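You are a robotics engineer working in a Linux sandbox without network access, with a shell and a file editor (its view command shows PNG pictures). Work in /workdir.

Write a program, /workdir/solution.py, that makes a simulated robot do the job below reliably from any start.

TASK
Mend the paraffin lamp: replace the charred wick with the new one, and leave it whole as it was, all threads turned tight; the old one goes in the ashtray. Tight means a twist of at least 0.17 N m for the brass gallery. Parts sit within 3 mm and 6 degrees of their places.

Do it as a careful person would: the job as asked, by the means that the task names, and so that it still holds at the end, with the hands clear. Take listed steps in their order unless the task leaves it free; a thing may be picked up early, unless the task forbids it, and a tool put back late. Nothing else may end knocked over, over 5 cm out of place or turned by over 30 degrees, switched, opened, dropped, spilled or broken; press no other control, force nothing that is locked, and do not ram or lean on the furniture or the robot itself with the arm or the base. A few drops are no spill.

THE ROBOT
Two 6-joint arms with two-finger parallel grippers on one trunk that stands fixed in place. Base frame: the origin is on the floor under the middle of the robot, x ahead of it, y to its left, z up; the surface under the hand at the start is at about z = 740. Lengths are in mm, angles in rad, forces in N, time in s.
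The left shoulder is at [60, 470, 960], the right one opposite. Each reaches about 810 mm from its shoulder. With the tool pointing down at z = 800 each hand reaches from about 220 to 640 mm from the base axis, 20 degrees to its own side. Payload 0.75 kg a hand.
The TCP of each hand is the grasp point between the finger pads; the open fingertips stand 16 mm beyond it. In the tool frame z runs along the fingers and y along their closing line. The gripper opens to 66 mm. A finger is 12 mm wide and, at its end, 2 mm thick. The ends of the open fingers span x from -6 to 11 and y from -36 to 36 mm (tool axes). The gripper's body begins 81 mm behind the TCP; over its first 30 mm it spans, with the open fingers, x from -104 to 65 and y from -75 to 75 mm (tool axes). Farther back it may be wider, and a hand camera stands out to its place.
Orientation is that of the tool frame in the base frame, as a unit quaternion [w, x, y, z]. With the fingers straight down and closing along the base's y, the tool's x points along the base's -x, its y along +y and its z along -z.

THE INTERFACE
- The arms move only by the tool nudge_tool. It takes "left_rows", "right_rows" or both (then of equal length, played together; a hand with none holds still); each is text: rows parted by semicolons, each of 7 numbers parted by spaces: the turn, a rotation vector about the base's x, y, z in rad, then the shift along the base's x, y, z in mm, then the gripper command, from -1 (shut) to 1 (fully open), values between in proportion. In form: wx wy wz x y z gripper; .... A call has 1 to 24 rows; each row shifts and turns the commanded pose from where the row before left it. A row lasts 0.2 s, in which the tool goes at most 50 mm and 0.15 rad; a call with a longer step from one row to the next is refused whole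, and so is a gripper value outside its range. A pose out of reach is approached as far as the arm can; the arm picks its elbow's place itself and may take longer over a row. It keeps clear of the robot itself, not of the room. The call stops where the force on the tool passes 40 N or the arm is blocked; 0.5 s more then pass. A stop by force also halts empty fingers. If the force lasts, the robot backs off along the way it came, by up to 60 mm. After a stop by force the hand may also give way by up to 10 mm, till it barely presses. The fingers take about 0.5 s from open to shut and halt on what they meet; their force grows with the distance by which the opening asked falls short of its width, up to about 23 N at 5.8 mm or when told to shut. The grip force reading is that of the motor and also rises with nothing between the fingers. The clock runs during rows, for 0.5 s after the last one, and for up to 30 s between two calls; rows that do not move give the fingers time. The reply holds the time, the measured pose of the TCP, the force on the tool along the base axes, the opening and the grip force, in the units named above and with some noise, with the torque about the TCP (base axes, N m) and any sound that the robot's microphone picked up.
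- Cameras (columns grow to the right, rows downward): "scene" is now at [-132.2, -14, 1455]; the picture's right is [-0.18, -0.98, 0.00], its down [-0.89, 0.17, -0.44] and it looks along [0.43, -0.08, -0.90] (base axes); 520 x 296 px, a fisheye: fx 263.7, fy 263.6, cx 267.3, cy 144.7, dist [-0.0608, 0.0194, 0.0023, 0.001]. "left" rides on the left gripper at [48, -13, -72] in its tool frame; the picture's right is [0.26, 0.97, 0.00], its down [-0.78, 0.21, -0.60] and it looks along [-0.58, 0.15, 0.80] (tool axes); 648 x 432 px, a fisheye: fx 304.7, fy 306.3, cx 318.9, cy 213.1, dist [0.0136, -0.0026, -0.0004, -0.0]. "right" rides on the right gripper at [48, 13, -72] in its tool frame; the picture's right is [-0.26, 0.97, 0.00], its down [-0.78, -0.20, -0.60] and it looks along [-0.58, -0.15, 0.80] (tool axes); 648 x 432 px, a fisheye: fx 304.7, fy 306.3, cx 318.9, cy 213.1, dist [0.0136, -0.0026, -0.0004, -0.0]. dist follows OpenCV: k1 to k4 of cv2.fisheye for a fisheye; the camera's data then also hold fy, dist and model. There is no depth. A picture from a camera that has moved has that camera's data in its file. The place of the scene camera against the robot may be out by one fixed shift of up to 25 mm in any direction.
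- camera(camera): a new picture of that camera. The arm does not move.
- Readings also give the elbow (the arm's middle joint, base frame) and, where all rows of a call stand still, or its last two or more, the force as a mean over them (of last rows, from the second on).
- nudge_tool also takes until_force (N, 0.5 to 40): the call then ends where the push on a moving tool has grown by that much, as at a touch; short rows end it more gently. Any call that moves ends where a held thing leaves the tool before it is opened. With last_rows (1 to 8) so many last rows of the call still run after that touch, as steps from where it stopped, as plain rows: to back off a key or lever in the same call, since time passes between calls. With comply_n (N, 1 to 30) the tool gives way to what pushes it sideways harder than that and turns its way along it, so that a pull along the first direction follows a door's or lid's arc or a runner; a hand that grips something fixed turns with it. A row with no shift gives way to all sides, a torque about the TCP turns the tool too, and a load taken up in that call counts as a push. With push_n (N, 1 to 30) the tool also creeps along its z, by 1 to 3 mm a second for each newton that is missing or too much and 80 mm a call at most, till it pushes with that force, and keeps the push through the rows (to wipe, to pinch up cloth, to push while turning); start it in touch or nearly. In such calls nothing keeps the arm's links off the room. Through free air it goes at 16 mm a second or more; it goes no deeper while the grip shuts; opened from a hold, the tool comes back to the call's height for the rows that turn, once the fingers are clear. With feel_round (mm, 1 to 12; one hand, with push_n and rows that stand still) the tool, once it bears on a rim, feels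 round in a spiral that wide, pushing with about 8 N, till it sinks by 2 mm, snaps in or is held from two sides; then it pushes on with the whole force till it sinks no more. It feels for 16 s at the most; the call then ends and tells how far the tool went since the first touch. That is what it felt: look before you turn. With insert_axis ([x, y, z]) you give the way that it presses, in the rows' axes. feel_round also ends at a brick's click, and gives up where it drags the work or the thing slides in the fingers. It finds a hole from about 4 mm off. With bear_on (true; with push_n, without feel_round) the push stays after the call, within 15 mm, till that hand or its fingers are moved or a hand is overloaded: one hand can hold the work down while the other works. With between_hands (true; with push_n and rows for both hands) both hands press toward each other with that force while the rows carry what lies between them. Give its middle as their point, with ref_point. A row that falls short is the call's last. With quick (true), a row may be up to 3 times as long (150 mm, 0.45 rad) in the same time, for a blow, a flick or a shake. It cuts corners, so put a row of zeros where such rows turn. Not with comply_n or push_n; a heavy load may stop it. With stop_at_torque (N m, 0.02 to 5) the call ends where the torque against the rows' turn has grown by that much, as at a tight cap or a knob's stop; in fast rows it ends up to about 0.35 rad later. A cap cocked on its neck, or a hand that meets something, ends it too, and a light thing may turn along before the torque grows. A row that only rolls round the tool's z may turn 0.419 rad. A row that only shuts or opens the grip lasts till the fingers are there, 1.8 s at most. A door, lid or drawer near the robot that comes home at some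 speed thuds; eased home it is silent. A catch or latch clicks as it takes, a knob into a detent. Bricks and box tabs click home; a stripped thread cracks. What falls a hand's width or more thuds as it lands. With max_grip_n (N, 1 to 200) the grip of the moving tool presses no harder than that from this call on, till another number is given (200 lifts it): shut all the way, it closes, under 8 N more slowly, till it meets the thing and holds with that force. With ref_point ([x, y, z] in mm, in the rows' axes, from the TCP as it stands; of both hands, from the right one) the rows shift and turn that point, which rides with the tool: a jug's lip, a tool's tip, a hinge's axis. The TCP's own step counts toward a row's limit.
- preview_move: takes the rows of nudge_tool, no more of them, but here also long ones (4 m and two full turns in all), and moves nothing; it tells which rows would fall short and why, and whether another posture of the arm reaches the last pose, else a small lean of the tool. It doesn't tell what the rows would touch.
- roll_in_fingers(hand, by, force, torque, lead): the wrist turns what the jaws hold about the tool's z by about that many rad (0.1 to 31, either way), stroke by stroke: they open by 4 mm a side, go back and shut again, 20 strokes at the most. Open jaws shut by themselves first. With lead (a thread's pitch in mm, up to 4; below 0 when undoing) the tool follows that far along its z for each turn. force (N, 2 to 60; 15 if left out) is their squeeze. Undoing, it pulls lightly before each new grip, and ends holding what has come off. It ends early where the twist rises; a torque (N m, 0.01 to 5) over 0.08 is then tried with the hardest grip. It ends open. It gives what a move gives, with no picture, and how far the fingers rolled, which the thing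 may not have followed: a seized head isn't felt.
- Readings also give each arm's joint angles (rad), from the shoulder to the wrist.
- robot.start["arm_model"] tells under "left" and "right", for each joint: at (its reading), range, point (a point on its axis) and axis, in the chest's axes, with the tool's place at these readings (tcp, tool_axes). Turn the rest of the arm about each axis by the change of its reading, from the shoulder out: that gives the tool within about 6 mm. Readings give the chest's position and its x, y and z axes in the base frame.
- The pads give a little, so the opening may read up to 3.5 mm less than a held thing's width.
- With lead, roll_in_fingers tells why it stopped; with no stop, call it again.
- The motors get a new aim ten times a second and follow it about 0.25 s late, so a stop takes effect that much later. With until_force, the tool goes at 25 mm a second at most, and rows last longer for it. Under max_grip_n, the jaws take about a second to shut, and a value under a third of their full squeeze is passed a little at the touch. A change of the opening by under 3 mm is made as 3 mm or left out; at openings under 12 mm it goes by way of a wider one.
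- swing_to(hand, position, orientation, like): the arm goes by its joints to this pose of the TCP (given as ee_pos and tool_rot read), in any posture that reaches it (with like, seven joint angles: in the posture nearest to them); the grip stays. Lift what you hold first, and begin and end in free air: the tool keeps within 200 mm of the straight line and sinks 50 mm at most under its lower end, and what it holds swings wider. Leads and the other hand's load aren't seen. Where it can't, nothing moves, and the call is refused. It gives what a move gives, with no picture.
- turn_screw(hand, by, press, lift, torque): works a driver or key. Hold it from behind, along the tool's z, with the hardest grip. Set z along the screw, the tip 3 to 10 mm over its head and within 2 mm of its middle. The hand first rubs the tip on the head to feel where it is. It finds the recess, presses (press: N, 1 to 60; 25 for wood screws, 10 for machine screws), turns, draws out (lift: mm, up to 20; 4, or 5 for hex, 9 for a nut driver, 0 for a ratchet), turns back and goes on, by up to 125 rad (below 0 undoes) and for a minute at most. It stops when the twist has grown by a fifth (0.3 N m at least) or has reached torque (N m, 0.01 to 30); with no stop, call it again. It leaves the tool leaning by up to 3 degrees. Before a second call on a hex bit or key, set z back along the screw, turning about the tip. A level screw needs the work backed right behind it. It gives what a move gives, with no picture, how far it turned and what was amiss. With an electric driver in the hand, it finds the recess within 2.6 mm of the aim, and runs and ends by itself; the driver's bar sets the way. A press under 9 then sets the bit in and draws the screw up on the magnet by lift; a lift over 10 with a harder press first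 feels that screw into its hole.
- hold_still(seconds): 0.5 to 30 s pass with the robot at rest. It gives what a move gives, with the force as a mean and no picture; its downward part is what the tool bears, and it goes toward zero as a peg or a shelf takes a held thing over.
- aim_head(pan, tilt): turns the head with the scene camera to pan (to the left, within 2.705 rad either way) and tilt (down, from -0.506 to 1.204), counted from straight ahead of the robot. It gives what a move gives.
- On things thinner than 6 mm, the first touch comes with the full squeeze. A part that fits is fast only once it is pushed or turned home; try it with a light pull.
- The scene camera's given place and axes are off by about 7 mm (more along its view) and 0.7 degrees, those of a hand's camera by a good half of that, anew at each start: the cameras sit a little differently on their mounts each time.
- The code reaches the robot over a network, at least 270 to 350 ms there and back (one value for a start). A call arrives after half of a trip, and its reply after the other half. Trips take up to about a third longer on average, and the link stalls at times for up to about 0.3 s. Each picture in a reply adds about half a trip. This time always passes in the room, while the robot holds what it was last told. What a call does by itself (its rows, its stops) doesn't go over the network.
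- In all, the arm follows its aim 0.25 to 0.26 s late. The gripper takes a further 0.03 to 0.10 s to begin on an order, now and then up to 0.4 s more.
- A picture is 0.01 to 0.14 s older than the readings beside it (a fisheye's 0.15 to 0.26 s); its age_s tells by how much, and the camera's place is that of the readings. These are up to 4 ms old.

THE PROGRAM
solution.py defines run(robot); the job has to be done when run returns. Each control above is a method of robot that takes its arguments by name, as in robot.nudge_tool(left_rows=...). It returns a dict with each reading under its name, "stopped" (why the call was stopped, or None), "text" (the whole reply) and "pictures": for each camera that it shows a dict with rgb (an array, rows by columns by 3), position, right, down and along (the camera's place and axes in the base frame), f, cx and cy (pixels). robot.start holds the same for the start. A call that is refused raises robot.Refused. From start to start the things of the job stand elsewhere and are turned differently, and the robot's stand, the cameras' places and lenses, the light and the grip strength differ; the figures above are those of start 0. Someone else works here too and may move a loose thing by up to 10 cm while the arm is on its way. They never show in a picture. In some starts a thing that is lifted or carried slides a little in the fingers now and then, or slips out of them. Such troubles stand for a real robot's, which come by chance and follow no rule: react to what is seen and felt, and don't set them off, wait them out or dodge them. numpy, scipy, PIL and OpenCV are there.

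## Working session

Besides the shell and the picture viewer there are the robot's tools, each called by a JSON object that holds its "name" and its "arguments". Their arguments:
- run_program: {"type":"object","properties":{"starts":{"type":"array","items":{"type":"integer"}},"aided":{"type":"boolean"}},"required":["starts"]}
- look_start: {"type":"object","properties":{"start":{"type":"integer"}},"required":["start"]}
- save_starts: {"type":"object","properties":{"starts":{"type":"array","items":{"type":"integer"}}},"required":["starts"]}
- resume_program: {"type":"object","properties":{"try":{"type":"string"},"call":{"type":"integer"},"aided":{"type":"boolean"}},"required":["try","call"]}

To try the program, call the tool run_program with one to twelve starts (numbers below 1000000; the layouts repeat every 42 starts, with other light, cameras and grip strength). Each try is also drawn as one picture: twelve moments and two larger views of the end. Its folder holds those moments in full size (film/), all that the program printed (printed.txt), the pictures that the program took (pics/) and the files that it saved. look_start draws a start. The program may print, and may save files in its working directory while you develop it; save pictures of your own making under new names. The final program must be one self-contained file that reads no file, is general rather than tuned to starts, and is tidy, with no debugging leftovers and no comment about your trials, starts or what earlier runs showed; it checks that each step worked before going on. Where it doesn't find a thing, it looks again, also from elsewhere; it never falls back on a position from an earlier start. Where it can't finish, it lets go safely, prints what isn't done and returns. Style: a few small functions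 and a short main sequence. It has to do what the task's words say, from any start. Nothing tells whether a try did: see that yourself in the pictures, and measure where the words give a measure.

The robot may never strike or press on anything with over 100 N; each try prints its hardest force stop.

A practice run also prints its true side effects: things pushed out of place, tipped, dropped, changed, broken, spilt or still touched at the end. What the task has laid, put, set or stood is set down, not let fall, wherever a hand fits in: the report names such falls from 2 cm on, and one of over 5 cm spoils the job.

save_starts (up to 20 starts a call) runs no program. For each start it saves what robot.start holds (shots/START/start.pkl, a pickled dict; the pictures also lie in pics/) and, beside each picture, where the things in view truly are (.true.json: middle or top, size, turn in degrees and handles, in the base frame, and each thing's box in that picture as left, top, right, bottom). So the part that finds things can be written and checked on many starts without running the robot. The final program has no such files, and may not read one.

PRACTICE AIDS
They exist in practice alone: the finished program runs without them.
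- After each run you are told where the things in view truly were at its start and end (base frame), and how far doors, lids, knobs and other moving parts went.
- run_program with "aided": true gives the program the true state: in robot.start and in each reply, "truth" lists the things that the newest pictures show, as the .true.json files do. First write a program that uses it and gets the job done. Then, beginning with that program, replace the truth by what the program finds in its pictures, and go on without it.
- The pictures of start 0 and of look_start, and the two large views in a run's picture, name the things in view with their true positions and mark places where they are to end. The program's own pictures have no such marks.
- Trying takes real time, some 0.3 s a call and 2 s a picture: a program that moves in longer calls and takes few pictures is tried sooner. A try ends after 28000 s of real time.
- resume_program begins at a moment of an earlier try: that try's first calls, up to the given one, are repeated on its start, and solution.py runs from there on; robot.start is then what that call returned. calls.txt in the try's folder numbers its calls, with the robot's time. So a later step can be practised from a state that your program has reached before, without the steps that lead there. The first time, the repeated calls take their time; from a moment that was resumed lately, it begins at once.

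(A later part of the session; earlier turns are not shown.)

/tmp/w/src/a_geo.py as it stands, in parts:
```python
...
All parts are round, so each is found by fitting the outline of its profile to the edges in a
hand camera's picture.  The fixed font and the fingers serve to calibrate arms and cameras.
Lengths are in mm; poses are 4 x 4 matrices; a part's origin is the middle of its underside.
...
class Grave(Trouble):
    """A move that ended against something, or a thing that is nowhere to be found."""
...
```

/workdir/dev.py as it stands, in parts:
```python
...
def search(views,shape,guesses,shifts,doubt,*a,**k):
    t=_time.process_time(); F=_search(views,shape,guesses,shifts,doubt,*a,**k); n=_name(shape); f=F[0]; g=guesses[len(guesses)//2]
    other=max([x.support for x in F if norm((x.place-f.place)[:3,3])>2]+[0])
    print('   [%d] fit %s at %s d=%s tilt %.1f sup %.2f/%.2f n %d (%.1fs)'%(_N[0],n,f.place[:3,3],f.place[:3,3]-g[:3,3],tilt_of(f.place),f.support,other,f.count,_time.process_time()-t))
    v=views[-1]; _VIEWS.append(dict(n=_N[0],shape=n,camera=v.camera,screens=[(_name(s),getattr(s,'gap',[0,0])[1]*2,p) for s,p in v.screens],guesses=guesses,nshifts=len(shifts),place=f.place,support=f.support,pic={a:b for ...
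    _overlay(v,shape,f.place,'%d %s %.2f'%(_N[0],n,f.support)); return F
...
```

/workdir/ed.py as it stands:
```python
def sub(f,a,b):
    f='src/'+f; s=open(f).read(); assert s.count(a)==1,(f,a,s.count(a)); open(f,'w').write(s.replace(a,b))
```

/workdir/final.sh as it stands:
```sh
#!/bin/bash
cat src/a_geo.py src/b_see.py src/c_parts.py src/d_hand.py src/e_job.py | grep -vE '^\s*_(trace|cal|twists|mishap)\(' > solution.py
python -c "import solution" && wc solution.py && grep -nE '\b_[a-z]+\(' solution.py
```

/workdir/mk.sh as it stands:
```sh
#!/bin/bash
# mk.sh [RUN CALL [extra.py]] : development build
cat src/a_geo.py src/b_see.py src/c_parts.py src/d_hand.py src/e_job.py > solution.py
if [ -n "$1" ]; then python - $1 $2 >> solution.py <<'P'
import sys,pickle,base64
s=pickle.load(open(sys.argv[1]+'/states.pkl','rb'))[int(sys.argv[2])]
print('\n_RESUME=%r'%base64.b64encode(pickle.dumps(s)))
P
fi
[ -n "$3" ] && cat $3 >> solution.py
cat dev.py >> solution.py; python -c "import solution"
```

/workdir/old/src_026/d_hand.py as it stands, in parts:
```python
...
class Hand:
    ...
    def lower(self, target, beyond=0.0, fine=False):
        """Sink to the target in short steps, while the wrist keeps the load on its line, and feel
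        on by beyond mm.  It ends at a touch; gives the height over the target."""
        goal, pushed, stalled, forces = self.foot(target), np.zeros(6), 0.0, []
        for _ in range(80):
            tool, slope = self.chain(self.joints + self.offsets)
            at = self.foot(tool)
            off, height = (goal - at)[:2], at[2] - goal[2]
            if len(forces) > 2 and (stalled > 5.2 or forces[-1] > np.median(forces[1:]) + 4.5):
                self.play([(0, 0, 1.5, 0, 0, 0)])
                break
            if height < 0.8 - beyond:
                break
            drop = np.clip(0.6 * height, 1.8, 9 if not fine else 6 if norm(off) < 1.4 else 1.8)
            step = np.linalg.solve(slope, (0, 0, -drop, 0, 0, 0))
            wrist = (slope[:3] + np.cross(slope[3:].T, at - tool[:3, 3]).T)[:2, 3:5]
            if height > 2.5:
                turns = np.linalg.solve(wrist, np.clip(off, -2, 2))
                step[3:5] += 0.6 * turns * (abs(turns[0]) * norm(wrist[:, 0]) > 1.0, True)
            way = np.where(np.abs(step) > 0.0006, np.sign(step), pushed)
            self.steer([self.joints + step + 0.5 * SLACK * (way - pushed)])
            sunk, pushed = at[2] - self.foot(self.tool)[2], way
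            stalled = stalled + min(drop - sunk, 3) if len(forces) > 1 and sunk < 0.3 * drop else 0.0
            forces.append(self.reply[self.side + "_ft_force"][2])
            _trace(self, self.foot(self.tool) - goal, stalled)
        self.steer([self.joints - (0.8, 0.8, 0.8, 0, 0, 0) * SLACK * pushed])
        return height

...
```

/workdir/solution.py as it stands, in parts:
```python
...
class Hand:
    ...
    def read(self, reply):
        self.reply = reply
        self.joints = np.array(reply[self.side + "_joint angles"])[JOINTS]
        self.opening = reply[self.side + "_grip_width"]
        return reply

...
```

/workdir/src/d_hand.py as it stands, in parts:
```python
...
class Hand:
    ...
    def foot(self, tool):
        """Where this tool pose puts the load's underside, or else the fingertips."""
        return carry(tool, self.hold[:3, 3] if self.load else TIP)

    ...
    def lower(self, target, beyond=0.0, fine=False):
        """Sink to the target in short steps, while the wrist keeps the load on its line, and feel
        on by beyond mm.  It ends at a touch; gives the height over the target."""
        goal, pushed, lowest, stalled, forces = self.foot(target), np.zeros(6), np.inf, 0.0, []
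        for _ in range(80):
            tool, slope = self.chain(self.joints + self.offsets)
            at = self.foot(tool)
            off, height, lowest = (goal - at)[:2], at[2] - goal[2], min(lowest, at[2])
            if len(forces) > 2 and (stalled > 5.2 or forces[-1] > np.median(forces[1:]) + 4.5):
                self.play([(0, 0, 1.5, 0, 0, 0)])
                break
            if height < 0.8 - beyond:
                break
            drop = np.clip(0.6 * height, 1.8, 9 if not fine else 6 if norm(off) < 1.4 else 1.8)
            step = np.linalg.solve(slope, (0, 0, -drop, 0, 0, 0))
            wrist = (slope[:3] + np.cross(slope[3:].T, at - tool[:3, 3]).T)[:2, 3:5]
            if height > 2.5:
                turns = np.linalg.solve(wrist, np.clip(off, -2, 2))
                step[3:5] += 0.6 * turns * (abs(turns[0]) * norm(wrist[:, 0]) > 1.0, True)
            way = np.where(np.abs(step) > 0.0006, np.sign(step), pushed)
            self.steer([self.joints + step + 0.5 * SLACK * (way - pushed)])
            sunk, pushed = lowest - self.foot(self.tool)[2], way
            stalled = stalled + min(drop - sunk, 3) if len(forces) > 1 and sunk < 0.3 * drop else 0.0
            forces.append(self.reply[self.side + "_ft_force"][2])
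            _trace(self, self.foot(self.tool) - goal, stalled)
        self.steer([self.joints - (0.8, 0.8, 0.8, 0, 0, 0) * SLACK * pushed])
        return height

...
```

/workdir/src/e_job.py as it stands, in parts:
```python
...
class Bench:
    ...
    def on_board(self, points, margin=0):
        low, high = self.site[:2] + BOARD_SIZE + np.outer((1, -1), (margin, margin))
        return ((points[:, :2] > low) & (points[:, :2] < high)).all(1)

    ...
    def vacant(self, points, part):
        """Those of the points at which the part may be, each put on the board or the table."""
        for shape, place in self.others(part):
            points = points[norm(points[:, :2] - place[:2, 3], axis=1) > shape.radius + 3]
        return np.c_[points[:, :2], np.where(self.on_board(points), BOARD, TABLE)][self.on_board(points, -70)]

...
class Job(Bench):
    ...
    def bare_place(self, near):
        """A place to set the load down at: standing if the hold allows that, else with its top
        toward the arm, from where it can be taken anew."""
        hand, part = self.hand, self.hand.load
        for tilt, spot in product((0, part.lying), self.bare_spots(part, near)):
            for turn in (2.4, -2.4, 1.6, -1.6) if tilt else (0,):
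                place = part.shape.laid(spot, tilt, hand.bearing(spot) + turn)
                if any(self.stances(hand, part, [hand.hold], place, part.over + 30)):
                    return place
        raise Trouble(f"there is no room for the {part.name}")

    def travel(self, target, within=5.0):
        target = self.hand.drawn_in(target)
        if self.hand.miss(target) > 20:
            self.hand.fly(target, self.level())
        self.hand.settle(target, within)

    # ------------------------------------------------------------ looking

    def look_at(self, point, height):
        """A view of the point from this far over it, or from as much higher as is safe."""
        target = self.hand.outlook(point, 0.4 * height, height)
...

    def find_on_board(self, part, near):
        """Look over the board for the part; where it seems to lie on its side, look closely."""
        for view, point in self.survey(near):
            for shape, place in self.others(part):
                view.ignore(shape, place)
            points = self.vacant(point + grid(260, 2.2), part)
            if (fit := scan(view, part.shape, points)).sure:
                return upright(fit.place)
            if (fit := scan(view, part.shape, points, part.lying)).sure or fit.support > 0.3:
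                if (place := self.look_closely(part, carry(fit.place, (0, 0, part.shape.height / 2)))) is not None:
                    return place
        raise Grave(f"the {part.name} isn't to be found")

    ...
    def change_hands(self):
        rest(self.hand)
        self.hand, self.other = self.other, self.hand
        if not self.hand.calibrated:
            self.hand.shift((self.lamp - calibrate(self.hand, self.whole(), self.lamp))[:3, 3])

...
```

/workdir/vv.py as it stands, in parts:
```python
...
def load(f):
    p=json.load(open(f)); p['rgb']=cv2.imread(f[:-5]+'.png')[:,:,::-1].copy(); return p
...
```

```bash
cd /workdir && python - <<'E'
from ed import sub
sub('e_job.py','''    def find_on_board(self, part, near):
        """Look over the board for the part; where it seems to lie on its side, look closely."""
''','''    def search_board(self, part, near):
        """The part's place on the board, or None; where it seems to lie on its side, look closely."""
''')
sub('e_job.py','''                    return place
        raise Grave(f"the {part.name} isn't to be found")
''','''                    return place
        return None

    def find_on_board(self, part, near):
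        """Search with the working hand; as things may hide the part, then also with the other one."""
        if (place := self.search_board(part, near)) is None:
            self.change_hands()
            place = self.search_board(part, near)
            self.change_hands()
        if place is None:
            raise Grave(f"the {part.name} isn't to be found")
        return place
''')
sub('e_job.py','self.on_board(points, -70)','self.on_board(points, -35)')
sub('d_hand.py','''        goal, pushed, lowest, stalled, forces = self.foot(target), np.zeros(6), np.inf, 0.0, []
''','''        goal, pushed, stalled, forces = self.foot(target), np.zeros(6), 0.0, []
        first = lowest = self.foot(self.tool)[2]
''')
sub('d_hand.py','''            if len(forces) > 2 and (stalled > 5.2 or forces[-1] > np.median(forces[1:]) + 4.5):
''','''            patience = 5.2 if lowest < first - 7 else 11        # the joints stick as they set out
            if len(forces) > 2 and (stalled > patience or forces[-1] > np.median(forces[1:]) + 4.5):
''')
E
python - <<'E'
import pickle
S=pickle.load(open('/workdir/runs/037_start70/states.pkl','rb')); print([(n,s['step']) for n,s in S.items()])
E
grep -nE "^the |MISHAP" runs/037_start70/trace.txt; sed -n '220,228p' runs/037_start70/calls.txt | cut -c1-120
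```

```text
[(0, 1), (14, 2), (16, 2), (27, 2), (42, 3), (45, 3), (55, 3), (70, 4), (72, 4), (98, 4), (111, 5), (115, 5), (125, 5), (140, 6), (150, 6), (164, 6), (189, 6), (192, 6), (220, 7), (221, 7), (251, 7)]
233:the left hand can't get at [ 320. -216.  753.]
355:the new wick isn't to be found
356:   [253] MISHAP t=495
390:the new wick isn't to be found
220 394.7 s camera
221 400.0 s nudge_tool
222 405.7 s nudge_tool
223 407.8 s nudge_tool
224 409.6 s nudge_tool
225 411.5 s nudge_tool
226 411.8 s camera
227 417.6 s nudge_tool
228 419.6 s nudge_tool
```

```bash
cd /workdir && ./mk.sh runs/037_start70 251
```

```text
(no output)
```

{"name": "resume_program", "arguments": {"try": "037_start70", "call": 251, "aided": true}}

```text
start 70: the program ran to its end; ended at 1060 s after 335 calls; force stops 0; side effects: none; picture: runs/038_start70/film.png
truly, at the start (base frame, mm): wick middle [516.0, 3.0, 769.0], turned -143.0 degrees; glass chimney middle [420.0, 30.0, 903.0], turned -90.0 degrees; opal shade middle [420.0, 30.0, 915.0], turned -90.0 degrees; dish top [330.0, -230.0, 753.0], turned -90.0 degrees; lamp font middle [420.0, 30.0, 795.0], turned -90.0 degrees; ashtray middle [330.0, -230.0, 758.0], turned -90.0 degrees; lamp board middle [400.0, 30.0, 756.0], turned -90.0 degrees
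truly, at the end (base frame, mm): glass chimney middle [420.0, 29.0, 903.0], turned -91.0 degrees; opal shade middle [420.0, 29.0, 915.0], turned -70.0 degrees; brass gallery middle [420.0, 30.0, 843.0], turned -10.0 degrees; charred wick middle [315.0, -248.0, 773.0], turned -133.0 degrees; dish top [330.0, -230.0, 753.0], turned -90.0 degrees; ashtray middle [330.0, -230.0, 758.0], turned -90.0 degrees
the left hand can't get at [429. -54. 756.]
the right hand can't get at [429. -54. 756.]
real time 874 cpu 50 sim 1060
```

```bash
cd /workdir && grep -vE "lower \[|truth (opal|glass|brass|burner|charred)" runs/038_start70/trace.txt | awk '/step 8/{exit} {print}' | cut -c1-140 | tail -75; grep -nE "truth wick|twists" runs/038_start70/trace.txt | tail -4 | cut -c1-220
```

```text
      [301] truth wick [319.0, 102.0, 776.0] yaw -151.0 tilt 75 foot 757.0
      [302] truth wick [319.0, 103.0, 767.0] yaw -151.0 tilt 75 foot 748.0
      [303] truth wick [319.0, 102.0, 763.0] yaw -151.0 tilt 75 foot 744.0
      [304] truth wick [319.0, 102.0, 761.0] yaw -151.0 tilt 75 foot 742.0
      [309] truth wick [319.0, 103.0, 761.0] yaw -151.0 tilt 75 foot 742.0
   [309] lower -> -0.9 foot [315.9 100.  748.5] z [  6.5  12.7 -55.5] j6 0.030 w 39.8 F [-6.0, -14.0, 2.7] T [-0.01, -0.05, -0.06]
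      [310] truth wick [320.0, 101.0, 761.0] yaw -127.0 tilt 74 foot 740.0
   [312] MISHAP t=640
   [315] travel foot [290.6  38.3 915.3] z [  0.1  -0.3 -57.3] j6 0.016 w 65.6 F [6.7, 14.3, -1.5] T [0.04, -0.07, 0.0]
   [316] fit WICK at [305.6  83.8 749. ] d=[-65.6 -11.5   1.4] tilt 0.1 sup 0.31/0.30 n 93 (0.3s)
   [316] fit WICK at [297.8  97.7 756.1] d=[-93.3   2.4   1.7] tilt 75.0 sup 0.82/0.53 n 102 (3.1s)
   [317] travel foot [293.7  51.1 848.5] z [  0.3   0.9 -57.3] j6 0.016 w 65.6 F [-1.3, -0.1, 0.6] T [-0.06, 0.11, -0.07]
   [318] fit WICK at [310.7  86.4 749.2] d=[ -6.9 -10.9   0.2] tilt 0.2 sup 0.29/0.27 n 122 (0.2s)
   [318] fit WICK at [296.6  99.  757.2] d=[-40.9   1.7   1.3] tilt 75.4 sup 0.80/0.50 n 123 (0.5s)
   [318] recover foot [293.7  51.1 848.5] z [  0.3   0.9 -57.3] j6 0.016 w 65.6 F [-1.3, -0.1, 0.6] T [-0.06, 0.11, -0.07]
   [322] travel foot [326.3  99.5 795. ] z [ 19.4   4.7 -53.7] j6 1.342 w 41.7 F [7.4, 19.9, -2.2] T [-0.12, 0.08, 0.04]
   [323] fit WICK at [297.6  98.9 759. ] d=[ 1.  -0.1  1.8] tilt 74.6 sup 0.74/0.00 n 212 (0.1s)
   [323] fit WICK at [297.6  98.9 759. ] d=[ 1.1 -0.1  1.7] tilt 74.4 sup 0.74/0.00 n 212 (0.1s)
   [323] travel foot [326.3  99.5 795. ] z [ 19.4   4.7 -53.7] j6 1.342 w 41.7 F [7.4, 19.9, -2.2] T [-0.12, 0.08, 0.04]
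   [330] lower -> -1.1 foot [325.8  99.2 763.4] z [ 19.7   5.  -53.6] j6 1.379 w 41.7 F [-3.5, -11.2, 1.7] T [-0.14, 0.03, 0.07]
   [330] straddle foot [325.8  99.2 763.4] z [ 19.7   5.  -53.6] j6 1.379 w 41.7 F [-3.5, -11.2, 1.7] T [-0.14, 0.03, 0.07]
      [331] truth wick [320.0, 102.0, 762.0] yaw -127.0 tilt 75 foot 742.0
   [331] shut_on foot [326.2 100.  765.5] z [ 19.8   5.1 -53.5] j6 1.379 w 23.0 F [-5.5, -16.4, 1.2] T [0.14, 0.05, 0.01]
      [332] truth wick [319.0, 102.0, 773.0] yaw -126.0 tilt 76 foot 753.0
      [333] truth wick [305.0, 62.0, 901.0] yaw -4.0 tilt 91 foot 885.0
      [334] truth wick [302.0, 57.0, 901.0] yaw 20.0 tilt 83 foot 882.0
   [334] !! nudge_tool stopped=None ['right hand out of reach, approached as far as the arm can: row 11 (row 11: the arm is stretched; short
      [335] truth wick [299.0, 56.0, 775.0] yaw 19.0 tilt 76 foot 755.0
      [336] truth wick [301.0, 62.0, 781.0] yaw 21.0 tilt 77 foot 763.0
   [336] travel foot [316.   52.7 782.6] z [-16.2   8.9 -54.2] j6 -1.763 w 23.0 F [-5.2, -9.0, 0.9] T [0.01, -0.13, -0.05]
   [337] fit WICK at [316.2  53.2 779.6] d=[ 0.2  0.4 -3. ] tilt 78.0 sup 0.77/0.00 n 225 (0.1s)
   [337] sight_load foot [316.2  53.2 779.6] z [-16.2   8.9 -54.2] j6 -1.763 w 23.0 F [-5.2, -9.0, 0.9] T [0.01, -0.13, -0.05]
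      hold [31.9 -0.4 10.9] [-56.9   0.6   6.6] change [ 3.  -0.4 -0.8] 1.7
   [337] travel foot [316.2  53.2 779.6] z [-16.2   8.9 -54.2] j6 -1.763 w 23.0 F [-5.2, -9.0, 0.9] T [0.01, -0.13, -0.05]
      [338] truth wick [300.0, 62.0, 774.0] yaw 21.0 tilt 77 foot 755.0
      [339] truth wick [301.0, 62.0, 767.0] yaw 21.0 tilt 77 foot 748.0
      [340] truth wick [300.0, 61.0, 761.0] yaw 21.0 tilt 77 foot 742.0
   [345] lower -> 3.4 foot [314.8  52.7 758.7] z [-16.7   8.8 -54.1] j6 -1.789 w 23.0 F [-5.1, -9.1, 4.4] T [-0.11, 0.01, 0.0]
      [346] truth wick [300.0, 61.0, 761.0] yaw 18.0 tilt 74 foot 741.0
   [348] fit WICK at [315.6  52.3 758.6] d=[ 0.8 -0.4 -0.1] tilt 75.3 sup 0.72/0.00 n 210 (0.1s)
   [348] fit WICK at [315.4  52.5 758.1] d=[ 0.6 -0.2 -0.6] tilt 74.7 sup 0.72/0.00 n 212 (0.2s)
   [348] park foot [287.7  61.5 792.5] z [-16.9   8.  -54.1] j6 -1.761 w 42.0 F [7.7, 13.7, -2.5] T [-0.16, -0.02, -0.03]
   [353] travel foot [288.8  65.  796.6] z [ 18.6  -7.4 -53.7] j6 1.744 w 42.0 F [4.2, 16.9, -1.9] T [-0.11, 0.06, 0.0]
   [354] fit WICK at [315.9  51.6 757.6] d=[ 0.3 -0.7 -1. ] tilt 75.5 sup 0.63/0.00 n 182 (0.1s)
   [354] fit WICK at [315.8  51.8 756.4] d=[ 0.2 -0.5 -2.2] tilt 74.0 sup 0.67/0.00 n 182 (0.1s)
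   [354] travel foot [288.8  65.  796.6] z [ 18.6  -7.4 -53.7] j6 1.744 w 42.0 F [4.2, 16.9, -1.9] T [-0.11, 0.06, 0.0]
   [361] lower -> 0.4 foot [289.8  60.4 758.9] z [ 19.   -8.2 -53.4] j6 1.782 w 42.0 F [-3.6, -12.2, -0.2] T [0.11, 0.02, 0.04]
   [361] straddle foot [289.8  60.4 758.9] z [ 19.   -8.2 -53.4] j6 1.782 w 42.0 F [-3.6, -12.2, -0.2] T [0.11, 0.02, 0.04]
      [362] truth wick [300.0, 61.0, 761.0] yaw 27.0 tilt 76 foot 741.0
   [362] shut_on foot [290.3  62.5 759.9] z [ 19.2  -7.7 -53.5] j6 1.784 w 23.0 F [3.1, 10.0, -1.0] T [-0.1, 0.08, 0.02]
      [363] truth wick [300.0, 60.0, 782.0] yaw 29.0 tilt 76 foot 762.0
      [364] truth wick [420.0, 30.0, 918.0] yaw -41.0 tilt 2 foot 897.0
      [365] truth wick [420.0, 32.0, 880.0] yaw -42.0 tilt 0 foot 859.0
      [366] truth wick [421.0, 28.0, 876.0] yaw -39.0 tilt 2 foot 855.0
   [366] travel foot [416.1  28.1 854.7] z [-27.4  38.3 -32.6] j6 1.419 w 23.0 F [-7.6, -6.1, -0.4] T [-0.1, -0.05, 0.04]
   [367] fit WICK at [417.7  26.9 856.5] d=[ 1.6 -1.2  1.8] tilt 2.1 sup 0.75/0.00 n 176 (0.1s)
   [367] sight_load foot [417.7  26.9 856.5] z [-27.4  38.3 -32.6] j6 1.419 w 23.0 F [-7.6, -6.1, -0.4] T [-0.1, -0.05, 0.04]
      hold [-21.5   0.6  25.4] [ 46.4  -1.3 -33.5] change [1.9 0.6 1.8] 1.5
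   [367] fit FONT at [416.1  28.5 751.8] d=[0.4 1.1 3.1] tilt 0.6 sup 0.77/0.45 n 224 (0.3s)
      [368] truth wick [420.0, 28.0, 875.0] yaw -39.0 tilt 2 foot 854.0
      [369] truth wick [419.0, 29.0, 876.0] yaw -39.0 tilt 2 foot 855.0
      [370] truth wick [419.0, 29.0, 870.0] yaw -39.0 tilt 2 foot 849.0
      [371] truth wick [420.0, 30.0, 865.0] yaw -39.0 tilt 2 foot 844.0
      [372] truth wick [420.0, 30.0, 860.0] yaw -39.0 tilt 2 foot 839.0
      [373] truth wick [419.0, 29.0, 855.0] yaw -39.0 tilt 2 foot 834.0
      [374] truth wick [419.0, 29.0, 849.0] yaw -39.0 tilt 2 foot 827.0
      [375] truth wick [419.0, 29.0, 845.0] yaw -39.0 tilt 2 foot 824.0
      [376] truth wick [419.0, 30.0, 844.0] yaw -39.0 tilt 3 foot 823.0
      [377] truth wick [419.0, 30.0, 843.0] yaw -39.0 tilt 3 foot 821.0
      [378] truth wick [419.0, 30.0, 841.0] yaw -39.0 tilt 3 foot 820.0
   [383] lower -> -0.3 foot [416.   29.6 822.4] z [-27.7  39.5 -30.9] j6 1.339 w 23.0 F [5.6, 2.6, 3.1] T [-0.08, 0.2, 0.12]
      [384] truth wick [419.0, 30.0, 840.0] yaw -39.0 tilt 0 foot 820.0
   [386] fit WICK at [416.   28.  823.5] d=[-0.  -0.4  0.8] tilt 0.6 sup 0.67/0.00 n 177 (0.1s)
   [386] fit WICK at [416.1  28.8 823.5] d=[0.  0.4 0.8] tilt 2.1 sup 0.62/0.52 n 175 (0.1s)
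   [386] put_on foot [413.8  32.6 876.7] z [-27.9  38.9 -31.5] j6 1.414 w 42.0 F [8.9, 6.8, -2.1] T [-0.03, -0.09, -0.07]
227:      [414] truth wick [421.0, 29.0, 841.0] yaw -40.0 tilt 0 foot 820.0
231:      [415] truth wick [421.0, 29.0, 840.0] yaw -40.0 tilt 0 foot 820.0
307:      [473] truth wick [421.0, 29.0, 840.0] yaw -41.0 tilt 0 foot 820.0
341:   twists turned 13.5 0.08 0.17 0.14 0.13 0.13 0.13 0.15 0.14 0.17 0.20 0.14 0.17 0.10 0.14 0.09 0.12 0.13 0.17 0.14 0.13 0.18 0.17 0.14 0.14 0.12 0.13 0.23 0.30 0.35 0.40
```

View /workdir/runs/038_start70/film.png

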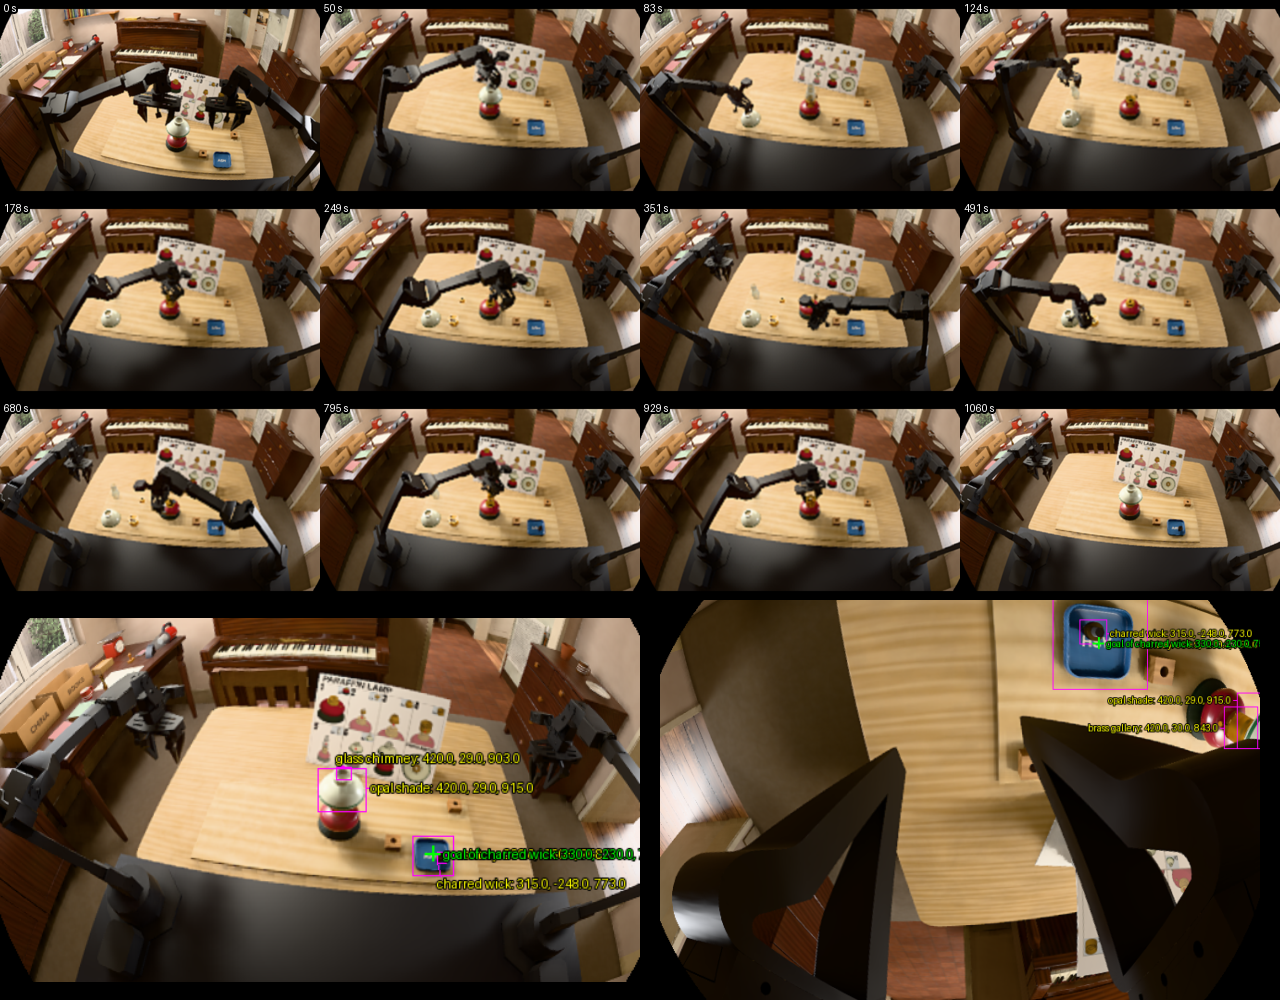

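```bash
cd /workdir && python - <<'E'
import json,glob,re,numpy as np
f=sorted(glob.glob('runs/037_start21/pics/*.true.json')+glob.glob('shots/0/pics/*.true.json'))[0]
t=json.load(open(f)); t=t['things'] if isinstance(t,dict) else t
for x in t:
    if x['name'] in ('dish','ashtray','charred wick'): print({k:v for k,v in x.items() if k!='box'})
R=[];F=[]
for f in sorted(glob.glob('runs/03[2-7]_start*/trace.txt')):
    T={}; first={}
    for l in open(f):
        m=re.search(r'truth (.*?) \[(.*?)\] yaw (\S+) tilt (\S+)',l)
        if m: T[m[1]]=(np.array(eval(m[2])),float(m[3]),float(m[4])); first.setdefault(m[1],T[m[1]])
    if 'charred wick' in T and 'ashtray' in T and T['charred wick'][0][2]<790:
        d=(T['charred wick'][0]-T['ashtray'][0])[:2]; a=np.radians(T['ashtray'][1]); R.append((abs(d@(np.cos(a),np.sin(a))),abs(d@(-np.sin(a),np.cos(a))),T['charred wick'][2],f[5:-10]))
    if 'lamp font' in T: F.append((round(np.linalg.norm(T['lamp font'][0]-first['lamp font'][0]),1),abs(T['lamp font'][1]-first['lamp font'][1]),f[5:-10]))
print(len(R),'along',np.percentile([r[0] for r in R],[50,90,100]).round(),'across',np.percentile([r[1] for r in R],[50,90,100]).round(),'tilted',[r for r in R if r[2]>3])
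print(sorted(F)[-8:], sorted(F,key=lambda f:f[1])[-5:])
E
```

```text
{'name': 'dish', 'top': [330.0, -130.0, 753.0], 'size': [94.0, 94.0], 'yaw': -90.0}
{'name': 'ashtray', 'centre': [330.0, -130.0, 758.0], 'size': [100.0, 100.0, 18.0], 'yaw': -90.0, 'tilt': 0, 'foot_top_z': [749.0, 767.0]}
50 along [14. 20. 28.] across [10. 22. 31.] tilted []
[(np.float64(2.8), 0.0, '035_start21'), (np.float64(3.0), 3.0, '037_start13'), (np.float64(3.2), 3.0, '035_start31'), (np.float64(3.6), 2.0, '037_start26'), (np.float64(9.2), 9.0, '035_start33'), (np.float64(9.2), 10.0, '037_start4'), (np.float64(9.2), 13.0, '033_start40'), (np.float64(33.2), 250.0, '036_start37')] [(np.float64(3.0), 3.0, '037_start13'), (np.float64(9.2), 9.0, '035_start33'), (np.float64(9.2), 10.0, '037_start4'), (np.float64(9.2), 13.0, '033_start40'), (np.float64(33.2), 250.0, '036_start37')]
```

```bash
cd /workdir && python - <<'E'
from ed import sub
sub('a_geo.py',"The fixed font and the fingers serve to calibrate arms and cameras.","The lamp and the fingers serve to calibrate arms and cameras.")
E
rm -rf old/src_039; cp -r src old/src_039; ./final.sh; awk '{ if (length($0)>m) m=length($0) } END {print "longest line",m}' solution.py; python - <<'E'
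import ast,re,collections
s=open('/workdir/solution.py').read(); t=ast.parse(s)
names=[n.name for n in ast.walk(t) if isinstance(n,(ast.FunctionDef,ast.ClassDef))]+[x.id for n in t.body if isinstance(n,ast.Assign) for tg in n.targets for x in ast.walk(tg) if isinstance(x,ast.Name)]
print('unused:',[n for n in set(names) if len(re.findall(r'\b'+n+r'\b',s))<2])
L=sorted(((n.end_lineno-n.lineno+1,n.name) for n in ast.walk(t) if isinstance(n,ast.FunctionDef)),reverse=True); print(len(L),L[:6])
print([l for l in s.split('\n') if re.search(r'truth|open\(|pickle|debug|trial|TODO|start \d',l)])
E
grep -n "^# ---" -B3 solution.py | grep -c '^[0-9]*-$'
```

```text
 1414  8360 69854 solution.py
longest line 119
unused: []
151 [(28, 'lower'), (27, 'put_on'), (26, 'outline'), (21, 'take'), (21, 'calibrate'), (18, 'throw_away')]
[]
14
```

{"name": "run_program", "arguments": {"starts": [113,114,115,116,117,118,119,120,121,122,123,124]}}

```text
start 113: the program ran to its end; ended at 652 s after 412 calls; force stops 0; side effects: none; picture: runs/039_start113/film.png
truly, at the start (base frame, mm): wick middle [494.0, -51.0, 769.0], turned -80.0 degrees; glass chimney middle [470.0, 80.0, 903.0], turned -90.0 degrees; opal shade middle [470.0, 80.0, 915.0], turned -90.0 degrees; brass gallery middle [470.0, 80.0, 843.0], turned -90.0 degrees; dish top [346.0, -146.0, 753.0], turned -24.0 degrees; ashtray middle [346.0, -146.0, 758.0], turned -24.0 degrees; lamp font middle [470.0, 80.0, 795.0], turned -90.0 degrees; lamp board middle [450.0, 80.0, 756.0], turned -90.0 degrees
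truly, at the end (base frame, mm): burner cone middle [470.0, 79.0, 854.0], turned -88.0 degrees; glass chimney middle [470.0, 79.0, 903.0], turned -90.0 degrees; opal shade middle [469.0, 79.0, 915.0], turned -89.0 degrees; brass gallery middle [470.0, 80.0, 843.0], turned 53.0 degrees; charred wick middle [337.0, -125.0, 773.0], turned -111.0 degrees; dish top [346.0, -146.0, 753.0], turned -24.0 degrees; ashtray middle [346.0, -146.0, 758.0], turned -24.0 degrees

start 114: the program ran to its end; ended at 591 s after 387 calls; force stops 0; side effects: none; picture: runs/039_start114/film.png
truly, at the start (base frame, mm): wick middle [467.0, 78.0, 769.0], turned 95.0 degrees; glass chimney middle [470.0, 180.0, 903.0], turned -90.0 degrees; opal shade middle [470.0, 180.0, 915.0], turned -90.0 degrees; brass gallery middle [470.0, 180.0, 843.0], turned -90.0 degrees; dish top [380.0, -80.0, 753.0], turned -90.0 degrees; lamp font middle [470.0, 180.0, 795.0], turned -90.0 degrees; lamp board middle [450.0, 180.0, 756.0], turned -90.0 degrees; ashtray middle [380.0, -80.0, 758.0], turned -90.0 degrees
truly, at the end (base frame, mm): glass chimney middle [471.0, 179.0, 903.0], turned -86.0 degrees; opal shade middle [470.0, 178.0, 915.0], turned -92.0 degrees; brass gallery middle [471.0, 180.0, 843.0], turned 42.0 degrees; charred wick middle [370.0, -62.0, 773.0], turned -114.0 degrees; dish top [380.0, -80.0, 753.0], turned -90.0 degrees; lamp font middle [471.0, 180.0, 795.0], turned -90.0 degrees; lamp board middle [450.0, 180.0, 756.0], turned -90.0 degrees

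start 115: the program ran to its end; ended at 629 s after 407 calls; force stops 0; side effects: none; picture: runs/039_start115/film.png
truly, at the start (base frame, mm): wick middle [278.0, -23.0, 769.0], turned 50.0 degrees; glass chimney middle [370.0, 30.0, 903.0], turned -90.0 degrees; opal shade middle [370.0, 30.0, 915.0], turned -90.0 degrees; dish top [330.0, -200.0, 753.0], turned 93.0 degrees; ashtray middle [330.0, -200.0, 758.0], turned 93.0 degrees; lamp font middle [370.0, 30.0, 795.0], turned -90.0 degrees; lamp board middle [350.0, 30.0, 756.0], turned -90.0 degrees; lamp leaflet middle [678.0, -48.0, 873.0], turned -107.0 degrees
truly, at the end (base frame, mm): burner cone middle [371.0, 29.0, 854.0], turned -96.0 degrees; glass chimney middle [370.0, 29.0, 903.0], turned -94.0 degrees; opal shade middle [369.0, 30.0, 915.0], turned -89.0 degrees; brass gallery middle [370.0, 30.0, 843.0], turned 53.0 degrees; charred wick middle [324.0, -181.0, 773.0], turned -84.0 degrees; dish top [330.0, -200.0, 753.0], turned 93.0 degrees; ashtray middle [330.0, -200.0, 758.0], turned 93.0 degrees

start 116: the program ran to its end; ended at 626 s after 402 calls; force stops 0; side effects: none; picture: runs/039_start116/film.png
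truly, at the start (base frame, mm): wick middle [395.0, -98.0, 769.0], turned -169.0 degrees; glass chimney middle [420.0, 80.0, 903.0], turned -90.0 degrees; opal shade middle [420.0, 80.0, 915.0], turned -90.0 degrees; brass gallery middle [420.0, 80.0, 843.0], turned -90.0 degrees; dish top [330.0, -180.0, 753.0], turned -90.0 degrees; ashtray middle [330.0, -180.0, 758.0], turned -90.0 degrees; lamp font middle [420.0, 80.0, 795.0], turned -90.0 degrees; lamp board middle [400.0, 80.0, 756.0], turned -90.0 degrees
truly, at the end (base frame, mm): burner cone middle [420.0, 79.0, 854.0], turned -92.0 degrees; glass chimney middle [421.0, 79.0, 903.0], turned -90.0 degrees; opal shade middle [421.0, 80.0, 915.0], turned -90.0 degrees; brass gallery middle [420.0, 80.0, 843.0], turned 49.0 degrees; charred wick middle [322.0, -164.0, 773.0], turned -112.0 degrees; dish top [330.0, -180.0, 753.0], turned -90.0 degrees; ashtray middle [330.0, -180.0, 758.0], turned -90.0 degrees; lamp font middle [420.0, 80.0, 795.0], turned -90.0 degrees

start 117: the program ran to its end; ended at 697 s after 438 calls; force stops 0; side effects: none; picture: runs/039_start117/film.png
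truly, at the start (base frame, mm): wick middle [320.0, -64.0, 769.0], turned 63.0 degrees; glass chimney middle [470.0, 80.0, 903.0], turned -90.0 degrees; opal shade middle [470.0, 80.0, 915.0], turned -90.0 degrees; brass gallery middle [470.0, 80.0, 843.0], turned -90.0 degrees; dish top [380.0, -180.0, 753.0], turned -90.0 degrees; lamp font middle [470.0, 80.0, 795.0], turned -90.0 degrees; lamp board middle [450.0, 80.0, 756.0], turned -90.0 degrees; ashtray middle [380.0, -180.0, 758.0], turned -90.0 degrees
truly, at the end (base frame, mm): glass chimney middle [471.0, 79.0, 903.0], turned -90.0 degrees; opal shade middle [472.0, 77.0, 915.0], turned -68.0 degrees; brass gallery middle [470.0, 80.0, 843.0], turned 52.0 degrees; charred wick middle [377.0, -165.0, 773.0], turned -89.0 degrees; dish top [380.0, -180.0, 753.0], turned -90.0 degrees; ashtray middle [380.0, -180.0, 758.0], turned -90.0 degrees
the fingers met something on their way to the gallery

start 118: the program ran to its end; ended at 640 s after 402 calls; force stops 0; side effects: none; picture: runs/039_start118/film.png
truly, at the start (base frame, mm): wick middle [375.0, -52.0, 769.0], turned 118.0 degrees; glass chimney middle [370.0, 80.0, 903.0], turned -90.0 degrees; opal shade middle [370.0, 80.0, 915.0], turned -90.0 degrees; brass gallery middle [370.0, 80.0, 843.0], turned -90.0 degrees; dish top [330.0, -163.0, 753.0], turned 162.0 degrees; lamp font middle [370.0, 80.0, 795.0], turned -90.0 degrees; ashtray middle [330.0, -163.0, 758.0], turned 162.0 degrees; lamp board middle [350.0, 80.0, 756.0], turned -90.0 degrees
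truly, at the end (base frame, mm): glass chimney middle [370.0, 79.0, 903.0], turned -91.0 degrees; opal shade middle [369.0, 80.0, 915.0], turned -88.0 degrees; brass gallery middle [370.0, 80.0, 843.0], turned 27.0 degrees; charred wick middle [318.0, -141.0, 773.0], turned -100.0 degrees; dish top [330.0, -163.0, 753.0], turned 162.0 degrees; ashtray middle [330.0, -163.0, 758.0], turned 162.0 degrees; lamp font middle [370.0, 80.0, 795.0], turned -90.0 degrees

start 119: the program ran to its end; ended at 637 s after 402 calls; force stops 0; side effects: none; picture: runs/039_start119/film.png
truly, at the start (base frame, mm): wick middle [329.0, -8.0, 769.0], turned -150.0 degrees; glass chimney middle [470.0, 80.0, 903.0], turned -90.0 degrees; opal shade middle [470.0, 80.0, 915.0], turned -90.0 degrees; brass gallery middle [470.0, 80.0, 843.0], turned -90.0 degrees; dish top [490.0, -104.0, 753.0], turned -123.0 degrees; ashtray middle [490.0, -104.0, 758.0], turned -123.0 degrees; lamp font middle [470.0, 80.0, 795.0], turned -90.0 degrees; lamp board middle [450.0, 80.0, 756.0], turned -90.0 degrees
truly, at the end (base frame, mm): glass chimney middle [471.0, 88.0, 903.0], turned -90.0 degrees; opal shade middle [470.0, 88.0, 915.0], turned -88.0 degrees; brass gallery middle [471.0, 88.0, 843.0], turned 52.0 degrees; charred wick middle [485.0, -93.0, 773.0], turned -75.0 degrees; dish top [490.0, -104.0, 753.0], turned -123.0 degrees

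start 120: the program ran to its end; ended at 660 s after 411 calls; force stops 0; side effects: none; picture: runs/039_start120/film.png
truly, at the start (base frame, mm): wick middle [472.0, -20.0, 769.0], turned 25.0 degrees; glass chimney middle [470.0, 130.0, 903.0], turned -90.0 degrees; opal shade middle [470.0, 130.0, 915.0], turned -90.0 degrees; dish top [358.0, -99.0, 753.0], turned -54.0 degrees; lamp font middle [470.0, 130.0, 795.0], turned -90.0 degrees; ashtray middle [358.0, -99.0, 758.0], turned -54.0 degrees; lamp board middle [450.0, 130.0, 756.0], turned -90.0 degrees
truly, at the end (base frame, mm): burner cone middle [472.0, 128.0, 854.0], turned -85.0 degrees; glass chimney middle [472.0, 128.0, 903.0], turned -89.0 degrees; opal shade middle [473.0, 128.0, 915.0], turned -90.0 degrees; brass gallery middle [471.0, 128.0, 843.0], turned 44.0 degrees; charred wick middle [344.0, -74.0, 773.0], turned -111.0 degrees; dish top [358.0, -99.0, 753.0], turned -54.0 degrees; lamp font middle [471.0, 128.0, 795.0], turned -89.0 degrees; ashtray middle [358.0, -99.0, 758.0], turned -54.0 degrees; lamp board middle [450.0, 130.0, 756.0], turned -90.0 degrees

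start 121: the program ran to its end; ended at 649 s after 414 calls; force stops 0; side effects: none; picture: runs/039_start121/film.png
truly, at the start (base frame, mm): wick middle [531.0, 21.0, 769.0], turned -8.0 degrees; glass chimney middle [520.0, 130.0, 903.0], turned -90.0 degrees; opal shade middle [520.0, 130.0, 915.0], turned -90.0 degrees; brass gallery middle [520.0, 130.0, 843.0], turned -90.0 degrees; dish top [465.0, -115.0, 753.0], turned 100.0 degrees; ashtray middle [465.0, -115.0, 758.0], turned 100.0 degrees; lamp font middle [520.0, 130.0, 795.0], turned -90.0 degrees; lamp board middle [500.0, 130.0, 756.0], turned -90.0 degrees
truly, at the end (base frame, mm): glass chimney middle [520.0, 129.0, 903.0], turned -89.0 degrees; opal shade middle [520.0, 129.0, 915.0], turned -75.0 degrees; brass gallery middle [520.0, 130.0, 843.0], turned 43.0 degrees; charred wick middle [457.0, -103.0, 773.0], turned -96.0 degrees; dish top [465.0, -115.0, 753.0], turned 100.0 degrees; lamp font middle [520.0, 130.0, 795.0], turned -90.0 degrees; ashtray middle [465.0, -115.0, 758.0], turned 100.0 degrees

start 122: the program ran to its end; ended at 606 s after 404 calls; force stops 0; side effects: none; picture: runs/039_start122/film.png
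truly, at the start (base frame, mm): wick middle [390.0, 75.0, 769.0], turned 55.0 degrees; glass chimney middle [370.0, 180.0, 903.0], turned -90.0 degrees; opal shade middle [370.0, 180.0, 915.0], turned -90.0 degrees; brass gallery middle [370.0, 180.0, 843.0], turned -90.0 degrees; dish top [325.0, -49.0, 753.0], turned -12.0 degrees; ashtray middle [325.0, -49.0, 758.0], turned -12.0 degrees; lamp font middle [370.0, 180.0, 795.0], turned -90.0 degrees; lamp board middle [350.0, 180.0, 756.0], turned -90.0 degrees
truly, at the end (base frame, mm): glass chimney middle [369.0, 179.0, 903.0], turned -89.0 degrees; opal shade middle [368.0, 180.0, 915.0], turned -78.0 degrees; charred wick middle [316.0, -30.0, 773.0], turned -109.0 degrees; dish top [325.0, -49.0, 753.0], turned -13.0 degrees; lamp font middle [370.0, 180.0, 795.0], turned -90.0 degrees; lamp board middle [350.0, 180.0, 756.0], turned -90.0 degrees; lamp leaflet middle [668.0, 197.0, 873.0], turned -93.0 degrees

start 123: the program ran to its end; ended at 1241 s after 690 calls; force stops 0; side effects: none; picture: runs/039_start123/film.png
truly, at the start (base frame, mm): wick middle [364.0, 26.0, 769.0], turned 48.0 degrees; glass chimney middle [470.0, 130.0, 903.0], turned -90.0 degrees; opal shade middle [470.0, 130.0, 915.0], turned -90.0 degrees; brass gallery middle [470.0, 130.0, 843.0], turned -90.0 degrees; dish top [444.0, -97.0, 753.0], turned -158.0 degrees; ashtray middle [444.0, -97.0, 758.0], turned -158.0 degrees; lamp font middle [470.0, 130.0, 795.0], turned -90.0 degrees; lamp board middle [450.0, 130.0, 756.0], turned -90.0 degrees
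truly, at the end (base frame, mm): glass chimney middle [470.0, 128.0, 903.0], turned -65.0 degrees; opal shade middle [387.0, 261.0, 779.0], turned -92.0 degrees; brass gallery middle [471.0, 129.0, 843.0], turned 47.0 degrees; charred wick middle [430.0, -77.0, 773.0], turned -106.0 degrees; dish top [444.0, -98.0, 753.0], turned -158.0 degrees; lamp font middle [471.0, 129.0, 795.0], turned -90.0 degrees; lamp board middle [450.0, 129.0, 756.0], turned -90.0 degrees; ashtray middle [444.0, -98.0, 758.0], turned -158.0 degrees
the shade stuck 6 mm over its seat
the shade stuck 40 mm over its seat
the shade stuck 40 mm over its seat
the shade stuck 39 mm over its seat
the shade stuck 40 mm over its seat
the shade stuck 39 mm over its seat
the shade stuck 40 mm over its seat
the shade stuck 39 mm over its seat
the shade stuck 40 mm over its seat
the shade stuck 40 mm over its seat
Stopped, as the shade stuck 40 mm over its seat.
Not done: put on the shade

start 124: the program ran to its end; ended at 660 s after 409 calls; force stops 0; side effects: none; picture: runs/039_start124/film.png
truly, at the start (base frame, mm): wick middle [382.0, 65.0, 769.0], turned 37.0 degrees; glass chimney middle [470.0, 180.0, 903.0], turned -90.0 degrees; opal shade middle [470.0, 180.0, 915.0], turned -90.0 degrees; brass gallery middle [470.0, 180.0, 843.0], turned -90.0 degrees; dish top [342.0, -23.0, 753.0], turned -171.0 degrees; ashtray middle [342.0, -23.0, 758.0], turned -171.0 degrees; lamp font middle [470.0, 180.0, 795.0], turned -90.0 degrees; lamp board middle [450.0, 180.0, 756.0], turned -90.0 degrees
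truly, at the end (base frame, mm): glass chimney middle [471.0, 179.0, 903.0], turned -88.0 degrees; opal shade middle [470.0, 177.0, 915.0], turned -77.0 degrees; charred wick middle [329.0, -3.0, 773.0], turned -112.0 degrees; dish top [343.0, -24.0, 753.0], turned -171.0 degrees; lamp font middle [470.0, 180.0, 795.0], turned -90.0 degrees; lamp board middle [450.0, 180.0, 756.0], turned -90.0 degrees
```

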